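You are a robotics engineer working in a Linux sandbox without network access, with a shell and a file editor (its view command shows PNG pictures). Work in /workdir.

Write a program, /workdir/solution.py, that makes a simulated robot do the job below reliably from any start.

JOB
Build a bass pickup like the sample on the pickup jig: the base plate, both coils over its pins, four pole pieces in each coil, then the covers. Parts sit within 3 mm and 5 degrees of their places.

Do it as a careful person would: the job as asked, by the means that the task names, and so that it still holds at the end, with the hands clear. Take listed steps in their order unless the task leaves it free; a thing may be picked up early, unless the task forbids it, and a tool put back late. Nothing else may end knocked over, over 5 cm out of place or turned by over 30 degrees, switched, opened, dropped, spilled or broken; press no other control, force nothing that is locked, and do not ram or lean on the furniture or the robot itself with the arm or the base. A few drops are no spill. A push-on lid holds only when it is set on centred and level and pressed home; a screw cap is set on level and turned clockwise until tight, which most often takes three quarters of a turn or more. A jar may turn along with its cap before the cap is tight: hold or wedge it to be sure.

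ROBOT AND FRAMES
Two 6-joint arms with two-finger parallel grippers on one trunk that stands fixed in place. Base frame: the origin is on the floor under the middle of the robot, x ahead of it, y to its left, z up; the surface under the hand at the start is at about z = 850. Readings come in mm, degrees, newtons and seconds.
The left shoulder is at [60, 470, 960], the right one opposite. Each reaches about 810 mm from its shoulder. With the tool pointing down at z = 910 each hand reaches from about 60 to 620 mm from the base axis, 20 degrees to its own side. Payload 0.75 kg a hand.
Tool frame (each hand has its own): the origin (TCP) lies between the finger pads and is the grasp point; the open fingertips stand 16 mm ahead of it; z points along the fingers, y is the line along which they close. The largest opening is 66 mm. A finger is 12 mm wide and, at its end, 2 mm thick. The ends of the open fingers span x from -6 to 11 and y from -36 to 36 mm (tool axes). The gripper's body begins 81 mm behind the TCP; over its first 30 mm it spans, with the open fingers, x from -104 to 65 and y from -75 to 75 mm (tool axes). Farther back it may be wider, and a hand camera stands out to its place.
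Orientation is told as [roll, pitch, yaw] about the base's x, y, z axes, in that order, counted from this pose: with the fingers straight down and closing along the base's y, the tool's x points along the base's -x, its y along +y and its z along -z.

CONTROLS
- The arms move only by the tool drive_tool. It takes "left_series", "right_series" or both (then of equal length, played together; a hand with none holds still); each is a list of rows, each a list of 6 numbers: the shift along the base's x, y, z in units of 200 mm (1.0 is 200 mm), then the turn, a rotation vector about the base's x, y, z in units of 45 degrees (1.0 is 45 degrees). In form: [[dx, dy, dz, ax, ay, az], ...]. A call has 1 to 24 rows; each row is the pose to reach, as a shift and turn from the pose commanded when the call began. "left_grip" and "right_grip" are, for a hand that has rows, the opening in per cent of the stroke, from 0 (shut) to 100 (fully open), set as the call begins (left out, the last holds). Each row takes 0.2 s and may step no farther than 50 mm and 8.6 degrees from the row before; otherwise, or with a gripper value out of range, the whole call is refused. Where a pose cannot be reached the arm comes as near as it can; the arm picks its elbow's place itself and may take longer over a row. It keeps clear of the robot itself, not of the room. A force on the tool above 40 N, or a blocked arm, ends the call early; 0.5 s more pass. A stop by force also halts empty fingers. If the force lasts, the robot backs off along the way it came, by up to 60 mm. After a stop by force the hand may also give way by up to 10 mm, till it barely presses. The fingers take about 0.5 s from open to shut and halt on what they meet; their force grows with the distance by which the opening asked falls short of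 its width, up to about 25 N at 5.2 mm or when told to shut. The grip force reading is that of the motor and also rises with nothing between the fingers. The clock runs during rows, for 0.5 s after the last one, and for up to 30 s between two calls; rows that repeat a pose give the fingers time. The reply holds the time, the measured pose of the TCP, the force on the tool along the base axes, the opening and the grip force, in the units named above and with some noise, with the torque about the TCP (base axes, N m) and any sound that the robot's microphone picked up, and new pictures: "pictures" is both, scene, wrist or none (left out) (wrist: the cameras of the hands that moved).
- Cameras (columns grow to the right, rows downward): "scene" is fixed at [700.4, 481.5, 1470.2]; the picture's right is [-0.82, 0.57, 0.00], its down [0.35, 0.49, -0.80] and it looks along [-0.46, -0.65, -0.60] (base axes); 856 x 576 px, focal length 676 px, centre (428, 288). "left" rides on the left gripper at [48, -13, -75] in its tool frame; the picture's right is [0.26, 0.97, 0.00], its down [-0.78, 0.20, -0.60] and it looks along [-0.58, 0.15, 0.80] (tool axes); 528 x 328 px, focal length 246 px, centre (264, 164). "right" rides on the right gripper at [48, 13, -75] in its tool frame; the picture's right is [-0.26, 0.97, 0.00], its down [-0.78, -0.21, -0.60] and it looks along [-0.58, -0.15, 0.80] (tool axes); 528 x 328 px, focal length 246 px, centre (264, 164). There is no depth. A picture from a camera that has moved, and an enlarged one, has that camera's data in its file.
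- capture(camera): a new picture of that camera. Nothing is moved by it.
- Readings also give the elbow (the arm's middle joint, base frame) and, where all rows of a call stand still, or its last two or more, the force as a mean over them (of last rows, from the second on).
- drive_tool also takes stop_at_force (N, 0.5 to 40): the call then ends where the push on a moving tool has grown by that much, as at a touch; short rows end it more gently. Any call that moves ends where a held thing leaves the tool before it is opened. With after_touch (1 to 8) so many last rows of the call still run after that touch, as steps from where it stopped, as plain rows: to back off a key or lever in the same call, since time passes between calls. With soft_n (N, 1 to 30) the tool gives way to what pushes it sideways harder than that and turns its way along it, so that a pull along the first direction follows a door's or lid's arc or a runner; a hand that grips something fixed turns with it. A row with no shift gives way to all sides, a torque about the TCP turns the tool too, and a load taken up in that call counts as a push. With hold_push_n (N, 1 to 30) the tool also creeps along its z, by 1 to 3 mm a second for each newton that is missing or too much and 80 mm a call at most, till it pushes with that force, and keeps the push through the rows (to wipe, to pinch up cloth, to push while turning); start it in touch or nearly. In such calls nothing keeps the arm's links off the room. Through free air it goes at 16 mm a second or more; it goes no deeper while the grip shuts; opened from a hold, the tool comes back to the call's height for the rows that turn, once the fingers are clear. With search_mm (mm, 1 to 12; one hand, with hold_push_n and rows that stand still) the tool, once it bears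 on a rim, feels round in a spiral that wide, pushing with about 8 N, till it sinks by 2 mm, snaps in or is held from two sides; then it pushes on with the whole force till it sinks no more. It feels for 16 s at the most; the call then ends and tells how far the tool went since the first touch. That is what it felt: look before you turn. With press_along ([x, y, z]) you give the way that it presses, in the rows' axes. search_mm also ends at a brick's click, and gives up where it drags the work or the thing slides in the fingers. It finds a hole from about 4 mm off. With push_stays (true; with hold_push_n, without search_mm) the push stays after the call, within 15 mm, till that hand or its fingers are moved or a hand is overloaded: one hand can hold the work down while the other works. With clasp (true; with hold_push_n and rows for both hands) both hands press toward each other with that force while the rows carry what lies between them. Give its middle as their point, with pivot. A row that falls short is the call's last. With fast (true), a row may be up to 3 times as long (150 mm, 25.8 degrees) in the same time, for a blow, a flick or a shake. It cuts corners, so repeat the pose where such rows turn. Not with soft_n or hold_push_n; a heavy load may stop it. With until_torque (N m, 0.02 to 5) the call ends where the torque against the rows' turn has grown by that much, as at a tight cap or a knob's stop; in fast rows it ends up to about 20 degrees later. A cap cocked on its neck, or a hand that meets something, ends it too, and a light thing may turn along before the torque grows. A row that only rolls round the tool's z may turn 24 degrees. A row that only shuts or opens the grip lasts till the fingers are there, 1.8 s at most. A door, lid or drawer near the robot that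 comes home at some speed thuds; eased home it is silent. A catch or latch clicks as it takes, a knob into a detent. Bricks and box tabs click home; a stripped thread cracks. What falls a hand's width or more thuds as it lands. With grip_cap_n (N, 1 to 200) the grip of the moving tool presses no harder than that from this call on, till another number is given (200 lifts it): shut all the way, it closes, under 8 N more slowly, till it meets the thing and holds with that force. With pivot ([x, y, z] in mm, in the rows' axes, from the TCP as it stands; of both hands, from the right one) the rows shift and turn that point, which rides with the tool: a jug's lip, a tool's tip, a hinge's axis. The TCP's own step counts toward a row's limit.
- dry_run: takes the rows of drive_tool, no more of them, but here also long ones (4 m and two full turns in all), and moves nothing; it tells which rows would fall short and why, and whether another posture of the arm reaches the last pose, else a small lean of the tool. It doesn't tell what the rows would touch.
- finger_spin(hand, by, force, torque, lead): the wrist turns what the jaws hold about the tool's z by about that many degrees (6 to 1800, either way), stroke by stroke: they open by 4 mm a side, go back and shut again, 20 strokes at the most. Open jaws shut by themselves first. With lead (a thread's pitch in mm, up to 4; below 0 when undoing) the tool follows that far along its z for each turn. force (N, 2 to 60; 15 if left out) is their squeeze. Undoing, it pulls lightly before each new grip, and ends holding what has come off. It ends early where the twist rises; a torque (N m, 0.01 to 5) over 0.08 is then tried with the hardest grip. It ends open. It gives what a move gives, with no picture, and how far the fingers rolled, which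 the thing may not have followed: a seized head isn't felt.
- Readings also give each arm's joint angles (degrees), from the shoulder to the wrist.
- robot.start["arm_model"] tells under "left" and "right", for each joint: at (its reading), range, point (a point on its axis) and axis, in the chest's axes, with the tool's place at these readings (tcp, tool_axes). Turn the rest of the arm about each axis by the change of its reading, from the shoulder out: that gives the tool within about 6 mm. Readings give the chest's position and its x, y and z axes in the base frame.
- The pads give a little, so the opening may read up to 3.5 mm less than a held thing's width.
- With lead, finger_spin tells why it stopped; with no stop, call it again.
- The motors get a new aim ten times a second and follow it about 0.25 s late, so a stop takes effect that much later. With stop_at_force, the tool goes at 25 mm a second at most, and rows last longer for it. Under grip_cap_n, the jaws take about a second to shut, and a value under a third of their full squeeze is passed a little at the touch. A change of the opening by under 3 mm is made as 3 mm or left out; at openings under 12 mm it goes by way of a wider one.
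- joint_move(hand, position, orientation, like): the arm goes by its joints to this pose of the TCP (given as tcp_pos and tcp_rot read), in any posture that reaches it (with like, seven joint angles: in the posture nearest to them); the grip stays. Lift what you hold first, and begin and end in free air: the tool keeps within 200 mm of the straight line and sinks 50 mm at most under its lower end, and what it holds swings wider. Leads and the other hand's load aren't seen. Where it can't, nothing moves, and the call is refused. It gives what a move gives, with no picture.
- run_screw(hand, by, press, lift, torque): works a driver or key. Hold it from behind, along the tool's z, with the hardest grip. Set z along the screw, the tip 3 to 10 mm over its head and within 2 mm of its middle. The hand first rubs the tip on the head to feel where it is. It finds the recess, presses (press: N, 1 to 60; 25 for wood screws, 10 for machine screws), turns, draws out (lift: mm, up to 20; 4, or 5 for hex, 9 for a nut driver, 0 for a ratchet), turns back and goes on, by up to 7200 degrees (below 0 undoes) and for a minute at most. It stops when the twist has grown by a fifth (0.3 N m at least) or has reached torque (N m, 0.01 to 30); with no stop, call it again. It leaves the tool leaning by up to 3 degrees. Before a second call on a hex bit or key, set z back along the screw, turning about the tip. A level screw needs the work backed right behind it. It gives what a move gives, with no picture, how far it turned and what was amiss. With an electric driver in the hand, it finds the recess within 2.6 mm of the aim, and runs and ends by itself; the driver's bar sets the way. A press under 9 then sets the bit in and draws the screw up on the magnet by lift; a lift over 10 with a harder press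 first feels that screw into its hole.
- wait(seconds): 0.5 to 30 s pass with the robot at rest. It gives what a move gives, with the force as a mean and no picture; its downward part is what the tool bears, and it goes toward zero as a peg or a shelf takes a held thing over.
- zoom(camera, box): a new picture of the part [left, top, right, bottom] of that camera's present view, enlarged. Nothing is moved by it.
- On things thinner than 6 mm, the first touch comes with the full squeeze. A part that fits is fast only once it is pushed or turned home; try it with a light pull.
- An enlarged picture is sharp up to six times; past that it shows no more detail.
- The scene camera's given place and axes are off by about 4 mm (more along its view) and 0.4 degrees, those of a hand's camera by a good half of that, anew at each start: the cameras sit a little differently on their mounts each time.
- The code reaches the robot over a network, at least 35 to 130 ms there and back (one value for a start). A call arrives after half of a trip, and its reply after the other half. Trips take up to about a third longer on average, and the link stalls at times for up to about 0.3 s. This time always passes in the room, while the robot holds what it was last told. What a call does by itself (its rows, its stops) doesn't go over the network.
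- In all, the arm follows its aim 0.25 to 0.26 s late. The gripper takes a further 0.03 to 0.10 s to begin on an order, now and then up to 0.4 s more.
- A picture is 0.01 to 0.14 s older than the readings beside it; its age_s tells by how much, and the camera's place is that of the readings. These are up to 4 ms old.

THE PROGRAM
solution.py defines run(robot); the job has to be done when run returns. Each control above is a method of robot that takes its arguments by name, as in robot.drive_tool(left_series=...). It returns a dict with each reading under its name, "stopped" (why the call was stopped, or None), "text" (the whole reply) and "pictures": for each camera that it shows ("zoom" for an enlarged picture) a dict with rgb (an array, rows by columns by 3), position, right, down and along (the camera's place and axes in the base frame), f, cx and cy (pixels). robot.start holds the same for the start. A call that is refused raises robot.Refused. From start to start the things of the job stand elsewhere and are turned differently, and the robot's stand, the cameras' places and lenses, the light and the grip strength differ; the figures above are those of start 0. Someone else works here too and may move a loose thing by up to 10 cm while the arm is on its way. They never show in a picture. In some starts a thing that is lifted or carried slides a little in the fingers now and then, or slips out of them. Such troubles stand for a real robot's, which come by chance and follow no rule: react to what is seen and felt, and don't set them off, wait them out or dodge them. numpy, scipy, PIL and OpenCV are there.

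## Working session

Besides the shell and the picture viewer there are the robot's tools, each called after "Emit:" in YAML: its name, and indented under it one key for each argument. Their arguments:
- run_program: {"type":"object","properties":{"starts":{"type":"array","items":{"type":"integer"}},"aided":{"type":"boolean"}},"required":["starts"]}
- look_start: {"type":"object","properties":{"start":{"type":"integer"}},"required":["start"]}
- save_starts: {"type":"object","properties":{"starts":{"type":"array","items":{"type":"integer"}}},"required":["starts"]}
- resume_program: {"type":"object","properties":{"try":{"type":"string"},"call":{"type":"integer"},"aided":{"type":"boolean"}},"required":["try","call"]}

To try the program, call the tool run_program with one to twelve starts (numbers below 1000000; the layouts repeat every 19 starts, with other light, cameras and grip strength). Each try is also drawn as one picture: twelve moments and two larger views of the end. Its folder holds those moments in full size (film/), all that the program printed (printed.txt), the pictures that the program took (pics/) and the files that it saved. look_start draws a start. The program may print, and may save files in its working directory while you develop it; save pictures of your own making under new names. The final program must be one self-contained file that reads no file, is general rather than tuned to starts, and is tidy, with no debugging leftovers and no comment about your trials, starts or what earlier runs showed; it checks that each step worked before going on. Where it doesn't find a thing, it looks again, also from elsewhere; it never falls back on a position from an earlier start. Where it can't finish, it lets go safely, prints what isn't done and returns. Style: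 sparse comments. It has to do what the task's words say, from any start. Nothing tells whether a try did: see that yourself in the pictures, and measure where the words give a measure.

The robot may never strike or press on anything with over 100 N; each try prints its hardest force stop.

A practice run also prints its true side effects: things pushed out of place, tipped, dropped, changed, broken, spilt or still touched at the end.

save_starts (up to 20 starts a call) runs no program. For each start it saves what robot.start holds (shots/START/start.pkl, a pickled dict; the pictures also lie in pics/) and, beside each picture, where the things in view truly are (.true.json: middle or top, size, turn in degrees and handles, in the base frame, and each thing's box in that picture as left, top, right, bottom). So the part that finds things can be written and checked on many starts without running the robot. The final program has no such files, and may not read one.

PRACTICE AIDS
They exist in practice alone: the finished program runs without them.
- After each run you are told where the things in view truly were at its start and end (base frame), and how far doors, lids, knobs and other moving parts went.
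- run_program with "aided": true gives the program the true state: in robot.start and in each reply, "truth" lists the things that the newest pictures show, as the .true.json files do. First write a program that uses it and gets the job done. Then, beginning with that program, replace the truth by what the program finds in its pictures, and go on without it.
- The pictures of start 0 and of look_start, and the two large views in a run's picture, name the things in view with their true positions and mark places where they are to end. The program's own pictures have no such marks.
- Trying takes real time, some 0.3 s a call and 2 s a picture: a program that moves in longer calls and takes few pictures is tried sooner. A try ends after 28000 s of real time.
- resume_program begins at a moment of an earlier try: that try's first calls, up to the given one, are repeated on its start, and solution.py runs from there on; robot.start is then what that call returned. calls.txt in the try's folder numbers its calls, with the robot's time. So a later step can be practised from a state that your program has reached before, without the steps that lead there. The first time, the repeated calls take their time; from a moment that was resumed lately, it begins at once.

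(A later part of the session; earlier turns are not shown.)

```bash
cd /workdir; cat src/c_world.py src/d_find.py
```

```text
# ---------------------------------------------------------------- what is known

COUNTS = {'jig': 1, 'sample': 1, 'holder': 1, 'plate': 1, 'rest': 1, 'cover': 2, 'coil': 2, 'pole': 8}
LOOK_NOISE = spread(0.08, 0.08, 0.1, 0.08, 0.08, 0.06)
RESTING = spread(0.001, 0.001, 0.15, 0.08, 0.08, 0.001)


class Thing:
    def __init__(self, kind, T):
        self.kind, self.shape, self.T = kind, SHAPES[kind], T
        self.grain, self.enough, self.faintest = (0.5, 20, 0.22) if kind == 'pole' else (1.0, 35, 0.35)
        self.slot = None
        self.placed = False
        self.failures = 0

    @property
    def middle(self):
        return apply(self.T, UP * self.shape.size[2] / 2)

    @property
    def corners(self):
        return apply(self.T, self.shape.corners)

    @property
    def upright(self):
        return (abs(self.T[2, 2]) if self.kind == 'pole' else self.T[2, 2]) > 0.99

    @property
    def tumbled(self):
        return self.kind in BLOCKS and top_side(self.T)[2] < 1

    def levelled(self):
        """The pose turned about the middle till a side is level."""
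        R = Rotation.align_vectors([UP], [self.T[:3, :3] @ top_side(self.T)])[0].as_matrix()
        return pose(R, self.middle - R @ self.middle) @ self.T

    def nudge(self, step):
        self.T = self.T @ twist(step)

    def own(self, S):
        """A covariance in the base's axes, as one in the thing's frame; a pole piece has no spin."""
        free = np.diag([1, 1, 1, 1, 1, self.kind != 'pole'])
        return free @ rebased(S, inv(self.T) @ pose(p=self.middle)) @ free

    def distance(self, X):
        return self.shape.distance((X - self.T[:3, 3]) @ self.T[:3, :3])


class World:
    """The filter. Its members are things and cameras, each with a slot of error states."""

    def __init__(self):
        self.P = np.zeros((0, 0))
        self.members = []
        self.clues = []
        self.lost_at = None

    @property
    def things(self):
        return [m for m in self.members if isinstance(m, Thing)]

    @property
    def carry(self):
        """The height at which things pass over all the others."""
        return max([TABLE + 68] + [t.corners[:, 2].max() + 12 for t in self.things if t.tumbled])

    def of_kind(self, kind):
        return [t for t in self.things if t.kind == kind]

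    def lacks(self, kind):
        return len(self.of_kind(kind)) < COUNTS[kind]

    def add(self, member, cov):
        member.slot = np.arange(len(self.P), len(self.P) + len(cov))
        self.P = np.pad(self.P, (0, len(cov)))
        self.members.append(member)
        self.loosen(member, cov)
        return member

    def remove(self, member):
        if member in self.members:
            self.members.remove(member)
            keep = np.delete(np.arange(len(self.P)), member.slot)
            self.P = self.P[np.ix_(keep, keep)]
            for other in self.members:
                other.slot = np.searchsorted(keep, other.slot)

    def put(self, thing, T, play, base=None):
        """Enters a thing anew, as resting at a pose; on a base, it shares the base's errors."""
        self.remove(thing)
        thing.T = T
        self.add(thing, thing.own(RESTING + play))
        if base:
            link = np.eye(len(self.P))
            link[np.ix_(thing.slot, base.slot)] = adjoint(inv(T) @ base.T)
            self.P = link @ self.P @ link.T

    def forget(self, thing, point):
        """Drops what is known of a thing, which is then looked for around the point."""
        self.remove(thing)
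        self.clues.clear()
        self.lost_at = point

    def lose(self, thing, point, why):
        self.forget(thing, point)
        return Loss(f'the {thing.kind} {why}')

    def loosen(self, member, cov):
        self.P[np.ix_(member.slot, member.slot)] += cov

    def outline(self, thing, camera, M):
        """The edges of a thing that the camera can see when the thing has the pose M in its frame."""
        eye = inv(M)[:3, 3]
        edges = thing.shape.all_in_view(eye) if thing.kind in BLOCKS and not thing.upright else thing.shape.in_view(eye)
        for other in self.things if camera is not None else []:
            if other is not thing and norm(other.T[:3, 3] - (camera @ M)[:3, 3]) < 200:
                into = inv(other.T) @ thing.T
                edges = edges[~other.shape.hides(apply(inv(other.T), camera[:3, 3]), apply(into, edges[:, :3]))]
        return edges

    def predict(self, source, thing):
        camera, moves = source.camera()
        J = np.zeros((6, len(self.P)))
        J[:, source.slot] = -adjoint(inv(thing.T)) @ moves
        J[:, thing.slot] = np.eye(6)
        return inv(camera) @ thing.T, J

    def fit(self, picture, thing, M, S):
        camera = picture.source.camera()[0]
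        fit = locate(picture, M, S, lambda at: self.outline(thing, camera, at), thing.grain)
        if thing.kind == 'pole' and is_lying(thing.T) and fit.seen:
            across = unit(np.cross(fit.M[:3, 2], fit.M[:3, 3]))
            fit.quality += 0.5 * gleam(picture, fit.M, np.outer((-2.5, -1.2, 0, 1.2, 2.5), across)[:, None]).max()
        return fit

    def match(self, picture, thing, slack=0.0):
        """Looks for a thing where it is expected, with the given further uncertainty."""
        M, J = self.predict(picture.source, thing)
        S = J @ self.P @ J.T + LOOK_NOISE + slack
        fit = self.fit(picture, thing, M, S)
        miss = untwist(inv(M) @ fit.M)
        fit.surprise = miss @ np.linalg.solve(S - slack, miss)
        return fit

    def update(self, source, thing, fit):
        total = np.zeros(len(self.P))
        for _ in range(3):
            M, J = self.predict(source, thing)
            PJ = self.P @ J.T
            damp = inv(np.eye(6) + fit.H @ (J @ PJ + LOOK_NOISE))
            step = PJ @ damp @ (fit.b - fit.H @ (untwist(inv(fit.M) @ M) - J @ total)) - total
            total += step
            for member in self.members:
                member.nudge(step[member.slot])
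        self.P -= PJ @ damp @ fit.H @ PJ.T
        self.P = (self.P + self.P.T) / 2

    def see(self, picture, thing, slack=0.0):
        """Matches a thing and learns from it. With slack, the thing may have moved by that much."""
        fit, doubtful = self.match(picture, thing), np.any(slack)
        if doubtful and not (convincing(thing, fit, 0.2) and fit.surprise < 30):
            wider = self.match(picture, thing, slack)
            if convincing(thing, wider, 0.12) and (wider.quality > fit.quality + 0.06 or fit.surprise >= 30):
                self.loosen(thing, slack)
                fit, fit.surprise = wider, 0.0
        if not convincing(thing, fit, 0.07 * doubtful) or fit.surprise > 60:
            return False
        self.update(picture.source, thing, fit)
        return True

    def clearance(self, X, ignore=()):
        """The least distance of the points from the things, up to 30 mm."""
        low, high = X.min(0), X.max(0)
        near = [t for t in self.things if t not in ignore
                and np.maximum(low - t.T[:3, 3], t.T[:3, 3] - high).max() < 30 + 0.7 * t.shape.size.max()]
        return min([30.0] + [t.distance(X).min() for t in near])


def convincing(thing, fit, margin=0.0):
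    return fit.quality > thing.faintest + margin + 0.01 * max(0, thing.enough - fit.seen)


def camera_of(shot):
    u, _, vt = np.linalg.svd(np.stack([shot['right'], shot['down'], shot['along']], 1))
    return pose(u @ vt, shot['position'])


class Scene:
    """The fixed camera."""

    def __init__(self, robot, world):
        self.robot, self.T = robot, camera_of(robot.start['pictures']['scene'])
        world.add(self, spread(4, 4, 9, 0.4, 0.4, 0.4))

    def camera(self):
        return self.T, adjoint(self.T)

    def nudge(self, step):
        self.T = self.T @ twist(step)

    def panorama(self, area, scale=3):
        """The whole view, made sharp by enlarged pictures where it shows the area."""
        whole = Picture.of(self.robot.capture(camera='scene')['pictures']['scene'], self)
        rgb = cv2.resize(whole.rgb, None, fx=scale, fy=scale, interpolation=cv2.INTER_CUBIC).astype(np.float32)
        centre = (whole.centre + 0.5) * scale - 0.5
        wanted = whole.pixels(apply(inv(self.T), ground_grid(area, TABLE + 10, 15)).reshape(-1, 3))
        tile = whole.size // scale
        for cell in itertools.product(range(scale), repeat=2):
            corner = tile * cell
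            if ((wanted > corner) & (wanted < corner + tile)).all(1).any():
                box = [int(v) for v in (*corner, *(corner + tile))]
                part = Picture.of(self.robot.zoom(camera='scene', box=box)['pictures']['zoom'], self)
                ratio = scale * whole.f / part.f
                shift = centre - ratio * part.centre - corner * scale
                window = np.s_[box[1] * scale:box[3] * scale, box[0] * scale:box[2] * scale]
                sharp = cv2.warpAffine(part.rgb.astype(np.float32), np.c_[np.eye(2) * ratio, shift],
                                       rgb[window].shape[1::-1], borderMode=cv2.BORDER_REPLICATE)
                rgb[window] = sharp + cv2.GaussianBlur(rgb[window] - sharp, (0, 0), 10)
        return Picture(np.clip(rgb, 0, 255).astype(np.uint8), whole.f * scale, centre, self)


# ---------------------------------------------------------------- finding things

BENCH = (180, 700, -660, 440)
PROPPED = spread(1, 1, 2, 7, 7, 5)
ANYWHERE = spread(30, 30, 0, 0, 0, 20)
CHANCE = 0.2
STANDING = [flat(0, 0, TABLE)]
LYING = [flat(0, 0, TABLE + 4, yaw) @ pose(turn([0, np.pi / 2, 0])) @ pose(p=-9.5 * UP)
         for yaw in np.arange(0, np.pi, np.pi / 12)]
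LEANING = [flat(0, 0, 1.7, yaw) @ pose(turn([0, 27 * DEG, 0]), (-1.2, 0, 0)) for yaw in np.arange(0, 2 * np.pi, np.pi / 6)]


def square(point, reach):
    return point[0] - reach, point[0] + reach, point[1] - reach, point[1] + reach


def fill_outline(mask, uv):
    cv2.fillConvexPoly(mask, cv2.convexHull(np.int32(np.clip(uv, -2e4, 2e4).round())), 1)


def unexplained(world, picture):
    """The picture with the edges of the known things masked."""
    camera, mask = picture.source.camera()[0], picture.mask.astype(np.uint8)
    for thing in world.things:
        M = inv(camera) @ thing.T
        edges = world.outline(thing, camera, M)
        if len(edges) and apply(M, thing.shape.corners)[:, 2].min() > 30:
            scale = picture.f / M[2, 3]
            _, uv, along = picture.project(M, edges)
            if thing.kind in ('jig', 'holder', 'rest', 'plate'):
                for a, b in zip(uv - 2.4 * scale * along, uv + 2.4 * scale * along):
                    cv2.line(mask, tuple(np.int32(a).tolist()), tuple(np.int32(b).tolist()), 1, int(1.5 * scale) + 1)
            else:
                fill_outline(mask, picture.pixels(apply(M, thing.shape.corners)))
    return picture.masked(mask)


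def supported(world, kind, T, eye):
    """The pose moved along the line of sight until the thing rests on the table or on whatever is under it."""
    thing = Thing(kind, T)
    ray = (eye - thing.middle) / (eye - thing.middle)[2]
    drop = ray * (TABLE - thing.corners[:, 2].min())
    heights = np.arange(45.0, 0.0, -1.0)
    feet = np.r_[(thing.middle + drop)[:2], TABLE - 0.5] + heights[:, None] * ray
    inside = np.any([np.zeros(len(feet), bool)] + [t.distance(feet) < 0 for t in world.things if t.kind != 'pole'], axis=0)
    return pose(p=drop + ray * heights[inside].max(initial=0.0)) @ T


def pole_likeness(world, picture, thing, fit):
    """High only where the end, both flanks and the foot all show, and the end is the lighter part."""
    edges = world.outline(thing, picture.source.camera()[0], fit.M)
    if len(edges) < 20:
        return 0.0
    _, uv, along = picture.project(fit.M, edges)
    eye = inv(fit.M)[:3, 3]
    near = edges[:, 2] > 18
    flank = np.abs(edges[:, 5]) > 0.9
    left = edges[:, :2] @ [-eye[1], eye[0]] > 0
    parts = [near & ~flank & left, near & ~flank & ~left, flank & left, flank & ~left, ~near & ~flank]
    close = picture.around(uv, 25)
    shift = close.centre - picture.centre
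    scores = [close.agreement(uv[None, p] + shift, along[p], 0.2 * picture.f / fit.M[2, 3])[0]
              for p in parts if p.sum() >= 4]
    if len(scores) < 4:
        return 0.0
    likeness = np.mean(np.sqrt(np.maximum(scores, 0))) ** 2
    body = np.r_[unit(eye[:2]) * 4, 0]
    points = apply(fit.M, [UP * 19, body + UP * 14, body + UP * 10])
    end, *flanks = sample(close.soft(1.0), close.pixels(points)[None])[0].min(1)
    return likeness + 0.3 * np.clip((end - np.mean(flanks)) / (end + 10) - 0.15, -0.6, 0.15)


def candidates(world, fresh, kind, area, askew):
    camera, shape = fresh.source.camera()[0], SHAPES[kind]
    if kind == 'rest':
        return [raised(t.T, TABLE - t.T[2, 3]) for t in world.of_kind('plate')]
    if kind == 'plate':
        return scan_tops(fresh, camera, shape, TABLE + REST_HEIGHT, area, 3)
    if kind == 'sample':
        return [T @ flat(0, 0, 0, yaw) for T in scan_tops(fresh, camera, shape, TABLE, area, 6) for yaw in (0, np.pi)]
    if kind in ('jig', 'holder'):
        return scan_tops(fresh, camera, shape, TABLE, area, 3)
    if kind != 'pole':
        return [supported(world, kind, T, camera[:3, 3]) for T in scan_tops(fresh, camera, shape, TABLE, area, 6)]
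    found = [supported(world, kind, T, camera[:3, 3]) for way in [(STANDING, rod_outline)] + [(LYING, gleam)] * askew
             for T in scan_rods(fresh, camera, *way, area, 30 if area is BENCH else 5)]
    for holder, (x, y) in itertools.product(world.of_kind('holder'), SOCKETS):
        socket = holder.T @ flat(x, y, SOCKET_FLOOR)
        if area[0] < socket[0, 3] < area[1] and area[2] < socket[1, 3] < area[3]:
            found += [socket] + [socket @ T for T in LEANING] * askew
    return found


class Sighting:
    """A guess at a thing, fitted to the picture and rated."""

    def __init__(self, world, picture, kind, T, askew, propped=False):
        self.thing = thing = Thing(kind, T)
        self.slack = RESTING + PROPPED * (propped or is_askew(T))
        camera, moves = picture.source.camera()
        errors = adjoint(pose(p=-thing.middle)) @ moves
        _, _, height, roll, pitch, _ = np.diag(errors @ world.P[np.ix_(*[picture.source.slot] * 2)] @ errors.T)
        if kind == 'plate' or (propped and kind != 'pole'):
            self.slack, height = self.slack + spread(0, 0, 8, 0, 0, 0), height + 50
        ray = np.r_[(camera[:3, 3] - thing.middle) / (camera[2, 3] - thing.middle[2]), 0, 0, 0]
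        shift, yaw = {'pole': (0.8, 5), 'rest': (4, 2)}.get(kind, (1.5, 2))
        S = (spread(shift, shift, 0.1, 0.2, 0.2, yaw) + PROPPED * (self.slack[3, 3] > DEG ** 2)
             + np.outer(ray, ray) * (height + 1) + np.diag([0, 0, 0, roll, pitch, 0]))
        self.fit = world.fit(picture, thing, inv(camera) @ T, thing.own(S) + LOOK_NOISE / 10)
        self.merit = self.fit.quality if self.fit.seen >= thing.enough else 0.0
        if kind == 'pole' and is_lying(T):
            self.merit -= 0.06
        elif kind == 'pole' and self.merit:
            in_socket = any(holder.distance(T[None, :3, 3])[0] < -5 for holder in world.of_kind('holder'))
            self.merit = pole_likeness(world, picture, thing, self.fit) + 0.08 * in_socket
        elif kind in BLOCKS and askew:
            self.merit -= 0.17 + 0.002 * max(0, 110 - self.fit.seen)
        self.merit -= propped * (0.04 if kind in BLOCKS else 0.1)
        self.T, self.ray = camera @ self.fit.M, unit(ray[:3])
        if propped and kind != 'pole':
            thing.T = self.T

    def confirms(self, other):
        """Whether the same was seen in the same place from another side."""
        middles = [apply(s.T, UP * s.thing.shape.size[2] / 2) for s in (self, other)]
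        alike = self.T[:3, 2] @ other.T[:3, 2]
        return (other.thing.kind == self.thing.kind and norm(middles[0] - middles[1]) < 6 and self.ray @ other.ray < 0.97
                and (alike if self.thing.kind == 'cover' else abs(alike)) > 0.95)

    def is_new(self, world, eye):
        thing = self.thing
        core = np.vstack([thing.middle, (thing.corners + thing.middle) / 2])
        ray = unit(thing.middle - eye)
        return (world.clearance(core, world.of_kind('holder') if thing.kind == 'pole' else ()) > 0.5
                and all(norm(np.cross(ray, other.middle - thing.middle)) > 10 for other in world.of_kind(thing.kind)))


def sightings(world, picture, kind, area, askew):
    """Guesses at things of a kind, best first."""
    fresh, camera = unexplained(world, picture), picture.source.camera()[0]
    eye, found = camera[:3, 3], []

    def guess(poses, propped=False):
        found.extend([Sighting(world, fresh if kind == 'pole' else picture, kind, T, askew, propped) for T in poses])
        found.sort(key=lambda s: -s.merit)
        return [s for s in found if s.merit > CHANCE and s.is_new(world, eye)]

    best = guess(candidates(world, fresh, kind, area, askew))
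    if not askew or area is BENCH:
        return best
    best = guess([s.thing.T for s in found[:4]], True)
    if kind not in BLOCKS:
        return best
    if not best or best[0].merit < 0.44:
        best = guess(scan_tumbled(fresh, camera, SHAPES[kind], area, 48), True)
        best = guess([supported(world, kind, s.thing.levelled(), eye) for s in best[:8]])
    return [s for s in best if all(s.merit > rival.merit - 0.1 or norm(s.thing.middle - rival.thing.middle) > 30 for rival in best)]


def detect(world, picture, kind, area=BENCH, askew=False, least=0.42, avoid=()):
    """Adds missing things of a kind that clearly show in the picture; returns the doubtful places."""
    eye, hints = picture.source.camera()[0][:3, 3], []
    found = sightings(world, picture, kind, area, askew) if world.lacks(kind) else []
    for sighting in found:
        chance = CHANCE / 2 if kind in BLOCKS and askew else CHANCE
        backing = max([clue.merit - chance for clue in world.clues if sighting.confirms(clue)], default=0.0)
        sighting.merit += backing
        sighting.sure = sighting.merit > least and (backing or not sighting.thing.tumbled)
    for sighting in sorted(found, key=lambda s: -s.merit):
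        thing = sighting.thing
        if not world.lacks(kind) or not sighting.is_new(world, eye):
            continue
        if sighting.sure and all(norm(thing.middle - spot) > 10 for spot in avoid):
            world.add(thing, thing.own(sighting.slack + ANYWHERE))
            world.update(picture.source, thing, sighting.fit)
        else:
            world.clues.append(sighting)
            if all(norm(thing.middle - hint) > 20 for hint in hints):
                hints.append(thing.middle)
    return hints
```

```bash
cd /workdir; cat src/e_arm.py src/z_dbg.py
```

```text
# ---------------------------------------------------------------- arms
# The hand's frame has the tool's axes and its origin midway between the fingertips.

DOWN = np.diag([-1.0, 1.0, -1.0])
TIP = pose(p=(2.9, 0, 16.2))
UPPER_ARM, FOREARM, HAND = np.array([59.55, 0, 300]), 300.0, 199.7
REACH = 593.0
STROKE = 66.0
# How far the command has to lead each joint when it turns backward and forward, and more so under load.
LEAD = np.array([[-0.16, -0.13, -0.83, -0.15, -0.25, -0.16], [0.15, 0.23, 0.0, 0.15, 0.2, 0.16]]) * DEG
LEAD_BY_LOAD = np.array([[0, -1.6, 0, 0, 0, 0], [0, -0.53, 0, 0, 0, 0]]) * DEG


def finger_section(width, back):
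    """Inner and outer corners of the finger on the +y side, so far behind its tip."""
    xs, ys = (-5 - 0.341 * back, 5 + 0.194 * back), (width / 2 + 0.09 * back, width / 2 + 1.6 + 0.442 * back)
    return np.array([(x, y, -back) for x in xs for y in ys])


def finger_edges(width):
    rows = []
    for side in SIDES:
        (rear, _, front, outer), (rear_up, _, _, outer_up) = (finger_section(width, b) * [1, side, 1] for b in (0, 25))
        rows += [line(outer, outer_up, 20), line(front, rear, 10), line(rear, rear_up, 20)]
    return np.vstack(rows)


@functools.lru_cache
def hand_points(width):
    """Points on the fingers, and on the underside of the gripper's body."""
    sections = [finger_section(width, back) for back in (0, 3, 7, 12, 18, 25, 33, 42, 52)]
    fingers = [s[:2] + (s[2:] - s[:2]) * k for s in sections for k in np.linspace(0, 1, 4)]
    body = list(itertools.product(np.linspace(-107, 62, 9), np.linspace(-75, 75, 11), [-97]))
    return np.vstack([f * [1, side, 1] for f in fingers for side in SIDES]), np.array(body)


def span(kind, grasp):
    """How wide a part is between the fingers."""
    return WIDTHS[kind] if abs(grasp[1, 1]) > 0.7 else SHAPES[kind].size[2]


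class Arm:
    def __init__(self, robot, world, side):
        self.robot, self.world, self.side = robot, world, side
        start = robot.start
        self.shoulder = np.add(start['chest position'], start['arm_model'][side]['point'][1])
        self.eye = inv(TIP) @ inv(self.tool_reading(start)) @ camera_of(start['pictures'][side])
        self.knows_fingers = self.calibrated = False
        # Joint offsets, sag under weight, the hand's mounting, and what changes from place to place.
        self.errors = np.zeros(21)
        self.wander = spread(0.35, 0.35, 0.35, 0.15, 0.15, 0.15)
        cov = np.diag(np.square(np.r_[[1.8 * DEG] * 6, [0.6 * DEG] * 3, [0.7] * 3, [0.25 * DEG] * 3, [0] * 6]))
        cov[15:, 15:] = self.wander
        world.add(self, cov)
        self.learned = np.zeros_like(LEAD)
        # The held thing, and the hand's pose in its frame: when it was taken, and as last seen.
        self.held, self.taken, self.grasp = None, None, None
        self.push = 0.0
        self.q = self.joints(self.tool_reading(start))
        self.width = start[side + '_grip_width']

    def tool_reading(self, reply):
        R = Rotation.from_euler('xyz', reply[self.side + '_tcp_rot'], degrees=True).as_matrix()
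        return pose(R @ DOWN, reply[self.side + '_tcp_pos'])

    def chain(self, q):
        """The tool's pose, and a point and the direction of each joint's axis."""
        frames = list(itertools.accumulate(
            (turn(np.eye(3)[axis] * angle) for axis, angle in zip((2, 1, 1, 2, 1, 2), q)), np.matmul))
        elbow = self.shoulder + frames[1] @ UPPER_ARM
        wrist = elbow + frames[2][:, 2] * FOREARM
        axes = np.array([R[:, axis] for R, axis in zip(frames, (2, 1, 1, 2, 1, 2))])
        return pose(frames[5], wrist + frames[5][:, 2] * HAND), np.array([self.shoulder] * 2 + [elbow] + [wrist] * 3), axes

    def joints(self, tool):
        w = tool[:3, 3] - tool[:3, 2] * HAND - self.shoulder
        upper, span, bend = norm(UPPER_ARM), norm(w), np.arctan2(UPPER_ARM[0], UPPER_ARM[2])
        heading = np.arctan2(w[1], w[0])
        lift = np.arccos(np.clip((upper ** 2 + span ** 2 - FOREARM ** 2) / (2 * upper * span), -1, 1))
        shoulder = np.arctan2(norm(w[:2]), w[2]) - lift - bend
        elbow = np.arccos(np.clip((span ** 2 - upper ** 2 - FOREARM ** 2) / (2 * upper * FOREARM), -1, 1)) + bend
        R = (turn(UP * heading) @ turn([0, shoulder + elbow, 0])).T @ tool[:3, :3]
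        return np.array([heading, shoulder, elbow, np.arctan2(R[1, 2], R[0, 2]),
                         np.arccos(np.clip(R[2, 2], -1, 1)), np.arctan2(R[2, 1], -R[2, 0])])

    def loads(self, q):
        """Rough weight moments on shoulder, elbow and wrist, as a map from sag terms to joints."""
        tool, points, axes = self.chain(q)
        hand = (points[3] + tool[:3, 3]) / 2
        moments = np.zeros((6, 3))
        for k, (joint, centre) in enumerate(((1, (points[2] + points[3] + hand) / 3), (2, hand), (4, hand))):
            moments[joint, k] = np.cross(centre - points[joint], -UP) @ axes[joint] / (350 if k < 2 else 200)
        return moments

    def mounting(self):
        return TIP @ twist(self.errors[9:15] + self.errors[15:])

    @property
    def hand(self):
        return self.chain(self.q + self.errors[:6] + self.loads(self.q) @ self.errors[6:9])[0] @ self.mounting()

    def camera(self):
        loads = self.loads(self.q)
        tool, points, axes = self.chain(self.q + self.errors[:6] + loads @ self.errors[6:9])
        hand, swings = tool @ self.mounting(), np.hstack([np.cross(points, axes), axes]).T
        return hand @ self.eye, np.hstack([swings, swings @ loads, adjoint(hand), adjoint(hand)])

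    def nudge(self, step):
        self.errors += step

    def wrist(self, hand):
        return hand[:3, 3] - hand[:3, :3] @ (TIP[:3, 3] + UP * HAND) - self.shoulder

    def solve(self, hand):
        """The joint readings at which the hand truly has this pose."""
        q = self.joints(hand @ inv(self.mounting()))
        return q - self.errors[:6] - self.loads(q) @ self.errors[6:9]

    def reaches(self, hand):
        if not 200 < norm(self.wrist(hand)) < REACH:
            return False
        q = self.joints(hand @ inv(TIP)) / DEG
        return -95 < q[1] < 65 and q[2] < 165 and abs(q[3]) < 100 and 15 < q[4] < 120 and abs(q[5]) < 165

    def drawn_in(self, hand):
        w = self.wrist(hand)
        excess = norm(w[:2]) - np.sqrt(max((REACH + 2) ** 2 - w[2] ** 2, 0))
        return pose(p=np.r_[unit(w[:2]) * -max(excess, 0), 0]) @ hand

    def read(self, reply):
        q = self.joints(self.tool_reading(reply))
        change = untwist(inv(self.chain(self.q)[0]) @ self.chain(q)[0])
        kept = 0.985 * np.exp(-norm(change[:3]) / 150 - norm(change[3:]))
        self.q, self.width, self.push = q, reply[self.side + '_grip_width'], reply[self.side + '_force'][2]
        states, P = self.slot[15:], self.world.P
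        self.errors[15:] *= kept
        P[states] *= kept
        P[:, states] *= kept
        P[np.ix_(states, states)] += (1 - kept ** 2) * self.wander
        self.check_hold()

    def check_hold(self):
        if self.held and not -4 < self.width - span(self.held.kind, self.taken) < 2:
            thing, self.held = self.held, None
            raise self.world.lose(thing, self.hand[:3, 3], 'is not in the fingers')

    def drive(self, q, splits=2):
        """Commands the joints; a refused move is tried again in two halves."""
        tool = self.chain(q)[0]
        like = np.insert(q / DEG * ([-1, 1, 1, -1, 1, -1] if self.side == 'left' else 1), 2, 0)
        try:
            self.read(self.robot.joint_move(
                hand=self.side, position=tool[:3, 3].tolist(), like=like.tolist(),
                orientation=Rotation.from_matrix(tool[:3, :3] @ DOWN).as_euler('xyz', degrees=True).tolist()))
        except self.robot.Refused as refusal:
            if not splits:
                raise Mishap(f'the {self.side} arm cannot go there: {refusal}') from None
            self.drive((self.q + q) / 2, splits - 1)
            self.drive(q, splits - 1)

    def move(self, hand, free=True):
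        """One move, with each joint led by as much as its friction holds it back."""
        before, goal = self.q, self.solve(hand)
        way = np.clip((goal - before) / (0.05 * DEG), -1, 1)
        lead = LEAD + LEAD_BY_LOAD * self.loads(goal)[1, 0] + self.learned
        self.drive(goal + lead.mean(0) + way * (lead[1] - lead[0]) / 2)
        asked, made = np.abs(goal - before), (self.q - before) * np.sign(way)
        for j in np.flatnonzero((asked > 0.04 * DEG) & (asked < 12 * DEG) & free):
            stuck, slid = made[j] < asked[j] / 3, made[j] > 0.3 * DEG
            gain = (0.2 if stuck or slid else 0.1) * (1 if j < 3 else 0.5)
            self.learned[int(way[j] > 0), j] += gain * np.clip(goal[j] - self.q[j], -0.4 * DEG, 0.4 * DEG)
        self.learned = np.clip(self.learned, -0.8 * DEG, 0.8 * DEG)

    def offset(self, hand):
        """Sideways and upward distance from a pose, of the fingertips or the underside of what they hold."""
        points = apply(inv(self.grasp), self.held.shape.corners[::2] * 0.8) if self.held else np.zeros((1, 3))
        miss = apply(self.hand, points) - apply(hand, points)
        return norm(miss[:, :2], axis=1).max(), miss[:, 2].mean()

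    def settle(self, hand, within=0.5, tries=3):
        for _ in range(tries):
            aside, above = self.offset(hand)
            if aside < within and abs(above) < 2.5 * within:
                break
            self.move(hand)

    def lower(self, hand):
        """A short move down; tells whether it got there without being held up."""
        for limit in 1.3, 1.8:
            self.move(hand, free=False)
            above = self.offset(hand)[1]
            if above < limit or (above < 2.4 and self.push < 4):
                return True
        return False

    def rise(self, dz):
        """Straight out; the first move only takes up the play in the joints."""
        hand = self.hand
        for height in (0.6, 12.0, dz) if dz > 20 else (0.6, dz):
            self.move(self.drawn_in(withdrawn(hand, height)), free=height > 12)

    def lowest(self, hand):
        points = np.vstack(hand_points(round(self.width)))
        if self.held:
            points = np.vstack([points, apply(inv(self.grasp), self.held.shape.corners)])
        return apply(hand, points)[:, 2].min()

    def travel(self, hand):
        """Up to a safe height, across to above the pose, and down to it."""
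        if norm(hand[:2, 3] - self.hand[:2, 3]) > 15 or norm(untwist(inv(hand) @ self.hand)[3:]) > 12 * DEG:
            carry = self.world.carry
            if self.lowest(self.hand) < carry - 8:
                self.move(self.drawn_in(raised(self.hand, carry - self.lowest(self.hand))))
            above = self.drawn_in(raised(hand, max(0, carry - self.lowest(hand))))
            self.cross(above, min(self.lowest(above), self.lowest(self.hand)) - 6)
            if self.lowest(hand) >= carry:
                return
        self.move(self.drawn_in(hand))

    def cross(self, hand, floor, depth=0):
        halfway = self.chain((self.joints(self.hand @ inv(TIP)) + self.joints(hand @ inv(TIP))) / 2)[0] @ TIP
        if self.lowest(halfway) < floor and depth < 2:
            self.cross(self.drawn_in(raised(halfway, floor + 8 - self.lowest(halfway))), floor, depth + 1)
            self.cross(hand, floor, depth + 1)
        else:
            self.move(hand)

    def park(self, swing=0.0):
        hand = flat(*self.shoulder, swing * np.sign(self.shoulder[1])) @ pose(DOWN, (190, 0, 110))
        if norm(hand[:3, 3] - self.hand[:3, 3]) > 40:
            self.travel(hand)

    def grip(self, width):
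        orders = {self.side + '_series': [[0.0] * 6], self.side + '_grip': float(np.clip(100 * width / STROKE, 0, 100))}
        self.read(self.robot.drive_tool(**orders))
        return self.width

    def look(self, points=None, margin=0.0):
        """A picture from the hand's camera, enlarged to the given points with a margin in mm."""
        self.read(self.robot.wait(seconds=0.5))
        shot = self.robot.start['pictures'][self.side]
        whole = Picture.of(shot, self)
        zoom = 1.0
        if points is not None:
            X = apply(inv(self.camera()[0]), points)
            uv, pad = whole.pixels(X), margin * whole.f / np.median(X[:, 2])
            low, high = np.maximum(uv.min(0) - pad, 0), np.minimum(uv.max(0) + pad, whole.size)
            zoom = min(5.0, *(whole.size / np.maximum(high - low, 1)))
        if zoom < 1.25:
            picture = Picture.of(self.robot.capture(camera=self.side)['pictures'][self.side], self)
        else:
            size = whole.size / zoom
            corner = np.clip((low + high - size) / 2, 0, whole.size - size)
            box = [int(v) for v in (*corner, *(corner + size))]
            picture = Picture.of(self.robot.zoom(camera=self.side, box=box)['pictures']['zoom'], self)
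        if self.knows_fingers:
            picture.mask = self.finger_mask(picture)
        return picture

    def finger_mask(self, picture):
        mask = np.zeros(picture.mask.shape, np.uint8)
        wedge = np.vstack([finger_section(self.width, back) for back in (0, 62)])
        root = np.array(list(itertools.product((-26, 17), (self.width / 2 + 6, self.width / 2 + 36), (-40, -66))))
        for side, solid in itertools.product(SIDES, (wedge, root)):
            fill_outline(mask, picture.pixels(apply(inv(self.eye), solid * [1, side, 1])))
        return cv2.dilate(mask, np.ones((2 * int(2 + picture.f / 500) + 1,) * 2, np.uint8)) > 0

    def fingers_hide(self, X):
        """Which of the points in the camera's frame lie behind a finger."""
        x, y, z = np.moveaxis(apply(self.eye, X[:, None] * np.linspace(0.5, 1, 30)[:, None]), 2, 0)
        depth = np.abs(y) - self.width / 2
        return ((z < 0.5) & (x > -5.5 + 0.341 * z) & (x < 5.5 - 0.194 * z)
                & (depth > -0.3 - 0.09 * z) & (depth < 2 - 0.442 * z)).any(1)

    def find_fingers(self):
        """Measures where the camera sits on the hand, from the outline of the open fingers."""
        edges = finger_edges(self.grip(STROKE))
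        picture = self.look(apply(self.hand, edges[:, :3]), 4)
        fit = locate(picture, inv(self.eye), spread(2.5, 2.5, 2.5, 0.25, 0.25, 0.25), lambda M: edges, 0.6)
        if fit.quality > 0.45:
            self.eye, self.knows_fingers = inv(fit.M), True
        return self.knows_fingers


# ======== development logging (not part of the final program)
import pickle, time, traceback
np.set_printoptions(precision=2, suppress=True, linewidth=220)
_plain_run = run
_S = dict(n=0, t=0.0, log=[], lines=[], pic=None, truth=None, fits=[], sight=[])
def P(*a):
    _S['lines'].append('[%d %.0fs] ' % (_S['n'], _S['t']) + ' '.join(str(x) for x in a))
class _Spy:
    def __init__(s, robot):
        s._r = robot; s.start = robot.start; s.Refused = robot.Refused
        _S['log'].append(('start', {}, s._strip(robot.start)))
    def _strip(s, r):
        d = {k: v for k, v in r.items() if k not in ('pictures', 'text')}
        d['cams'] = {k: {a: b for a, b in v.items() if a != 'rgb'} for k, v in (r.get('pictures') or {}).items()}
        return d
    def __getattr__(s, name):
        def call(**kw):
            try: r = getattr(s._r, name)(**kw)
            except s.Refused as e:
                _S['log'].append((name, kw, dict(refused=str(e)))); P('REFUSED', name, kw, e); raise
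            _S['n'] += 1; _S['t'] = r.get('t', _S['t']) or _S['t']
            _S['log'].append((name, kw, s._strip(r)))
            if r.get('stopped'): P('STOPPED', name, r['stopped'])
            for l in r.get('text', '').split('\n'):
                if 'sound' in l.lower() or 'heard' in l.lower(): P('SOUND', l)
            if r.get('truth'): _S['truth'] = r['truth']
            return r
        return call
def _wrap(cls, name, before=None, after=None):
    f = getattr(cls, name) if isinstance(cls, type) else cls[name]
    def g(*a, **k):
        if before: before(*a, **k)
        r = f(*a, **k)
        if after: after(r, *a, **k)
        return r
    if isinstance(cls, type): setattr(cls, name, g)
    else: cls[name] = g
def _fmt(T): return '%s yaw %.1f tilt %.1f' % (T[:3, 3].round(1), yaw_of(T) / DEG, np.arccos(np.clip(T[2, 2], -1, 1)) / DEG)
def _flush():
    if _S['pic'] is not None and _S.get('draw', True): cv2.imwrite('v%04d.jpg' % _S['pic'][0], _S['pic'][1], [1, 88])
    _S['pic'] = None
def _newpic(p, *a, **k):
    _flush(); im = p.rgb[:, :, ::-1].copy(); k = 2 if im.shape[1] < 1000 else 1
    edge = cv2.morphologyEx(p.mask.astype(np.uint8), cv2.MORPH_GRADIENT, np.ones((2, 2), np.uint8)) > 0; im[edge] = (255, 128, 0)
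    _S['pic'] = [_S['n'], cv2.resize(im, None, fx=k, fy=k, interpolation=cv2.INTER_CUBIC), p, k]
def _overlay(fit, picture, prior, S, outline, step):
    _S['fit'] = fit; _S['fits'] = _S['fits'][-3:] + [fit]
    if _S['pic'] is None or picture.f != _S['pic'][2].f or fit.H is None: return
    n, im, p, k = _S['pic']
    if k == 1 and fit.quality < 0.3: return
    _, uv, _ = p.project(fit.M, outline(fit.M))
    for u in uv[picture.shows(uv)]:
        cv2.circle(im, tuple(int(v) for v in ((u + .5) * k - .5) * 16), 20, (0, 255, 0) if fit.quality > 0.3 else (0, 0, 255), -1, cv2.LINE_AA, 4)
_wrap(Arm, 'look', after=_newpic); _wrap(Scene, 'panorama', after=_newpic); _wrap(globals(), 'locate', after=_overlay)
def _matched(fit, w, picture, thing, slack=0.0):
    if fit.seen:
        M, J = w.predict(picture.source, thing); x = untwist(inv(M) @ fit.M)
        P('   match', thing.kind + ('+' if np.any(slack) else ''), 'q %.2f n %d chi %.0f' % (fit.quality, fit.seen, fit.surprise), x[:3].round(1), (x[3:] / DEG).round(1))
_wrap(World, 'match', after=_matched)
_wrap(Arm, 'find_fingers', after=lambda r, a: P('fingers', a.side, r, 'q %.2f' % _S['fit'].quality, a.eye[:3, 3]))
def _force(a): return _S['log'][-1][2].get(a.side + '_force')
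_wrap(Arm, 'move', after=lambda r, a, h, free=True: P('      move', a.side[0], h[:3, 3].round(1), 'miss', (a.hand - h)[:3, 3].round(1), 'off %.1f' % a.offset(h)[0], 'F', _force(a), 'w', a.width))
_wrap(Arm, 'lower', after=lambda r, a, h: r or P('    BLOCKED', np.round(a.offset(h), 1), a.push))
_wrap(Arm, 'grip', after=lambda r, a, w: P('    grip', a.side[0], w, '->', r))
def _errs(a): e = a.errors; return '%s off %s sag %s mount %s %s lead %s' % (a.side, e[:6] / DEG, e[6:9] / DEG, e[9:12], e[12:15] / DEG, (a.learned / DEG).ravel())
_wrap(Job, 'calibrate', after=lambda r, j, a: P('calibrated', a.calibrated, _errs(a)))
_wrap(Job, 'prepare', after=lambda r, j: [P('known', t.kind, _fmt(t.T)) for t in j.world.things])
_wrap(Planner, 'route', after=lambda r, j, t, g: P('ROUTE', t.kind, _fmt(t.T), 'cost %.1f' % r[0], *([r[1].side, 'goal' if r[2] is g else 'spot', _fmt(r[2].T)] if r[1] else [])))
_wrap(Job, 'pick', after=lambda r, j, a, t, g: P('picked', _fmt(a.grasp)) if r else P('NOT PICKED'))
def _held(r, j, a, p, k):
    f = _S['fits'][-3:]; o = [untwist(a.taken @ a.eye @ x.M @ pose(p=a.taken[:3, 3]) ) for x in f]
    P('   in hand q %.2f %.2f %.2f n %d' % (f[0].quality, f[1].quality, f[2].quality, f[0].seen), 'change', (a.grasp - a.taken)[:3, 3].round(1), (untwist(a.grasp @ inv(a.taken))[3:] / DEG).round(1), 'wide', (-o[2][3:] / DEG).round(1))
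_wrap(Job, 'in_hand', after=_held)
_wrap(Job, 'confirm', after=lambda r, j, a, t, g: P('PLACED' if r else 'SET DOWN' if not g.parent else 'NOT SEATED', t.kind, np.round(g.miss(t), 2)))
_wrap(Job, 'press', before=lambda *a: P('PRESS'))
_wrap(Job, 'search', before=lambda j, k: j.world.lacks(k) and P('SEARCH', k, j.world.lost_at))
_wrap(Job, 'examine', before=lambda j, k, p, r, t=0: j.world.lacks(k) and P('EXAMINE', k, p.round(), r, t))
_wrap(Job, 'review', after=lambda r, j, gs: P('REVIEW', [g.part and np.round(g.miss(g.part), 1) for g in j.goals]))
_wrap(Sighting, '__init__', after=lambda r, s, *a: _S['sight'].append(s))
def _detected(r, w, p, k, *a, **kw):
    S = sorted(_S['sight'], key=lambda s: -s.merit); _S['sight'] = []
    if S: P('  detect', k, ' '.join('%s(%d,%d,%d t%d)%.2f' % ('*' * (s.thing in w.things), *(s.thing.middle - [0, 0, 850]), np.arccos(np.clip(s.thing.T[2, 2], -1, 1)) / DEG, s.merit) for s in S[:len(w.of_kind(k)) * (p.source.__class__ is Scene) + 4]), 'hints', len(r))
_wrap(globals(), 'detect', after=_detected)
_wrap(Job, '__init__', after=lambda r, j, *a: _S.update(job=j))
_wrap(Mishap, '__init__', before=lambda m, *a: P('MISHAP', *a))
def run(robot):
    t0 = time.process_time()
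    try: _plain_run(_Spy(robot))
    except Exception: P(traceback.format_exc()); print(traceback.format_exc()[-600:])
    for a in _S['job'].arms: P('end', _errs(a))
    P('cpu %.0f' % (time.process_time() - t0)); _flush()
    open('trace.txt', 'w').write('\n'.join(_S['lines']) + '\n'); pickle.dump(_S['log'], open('log.pkl', 'wb'))
```

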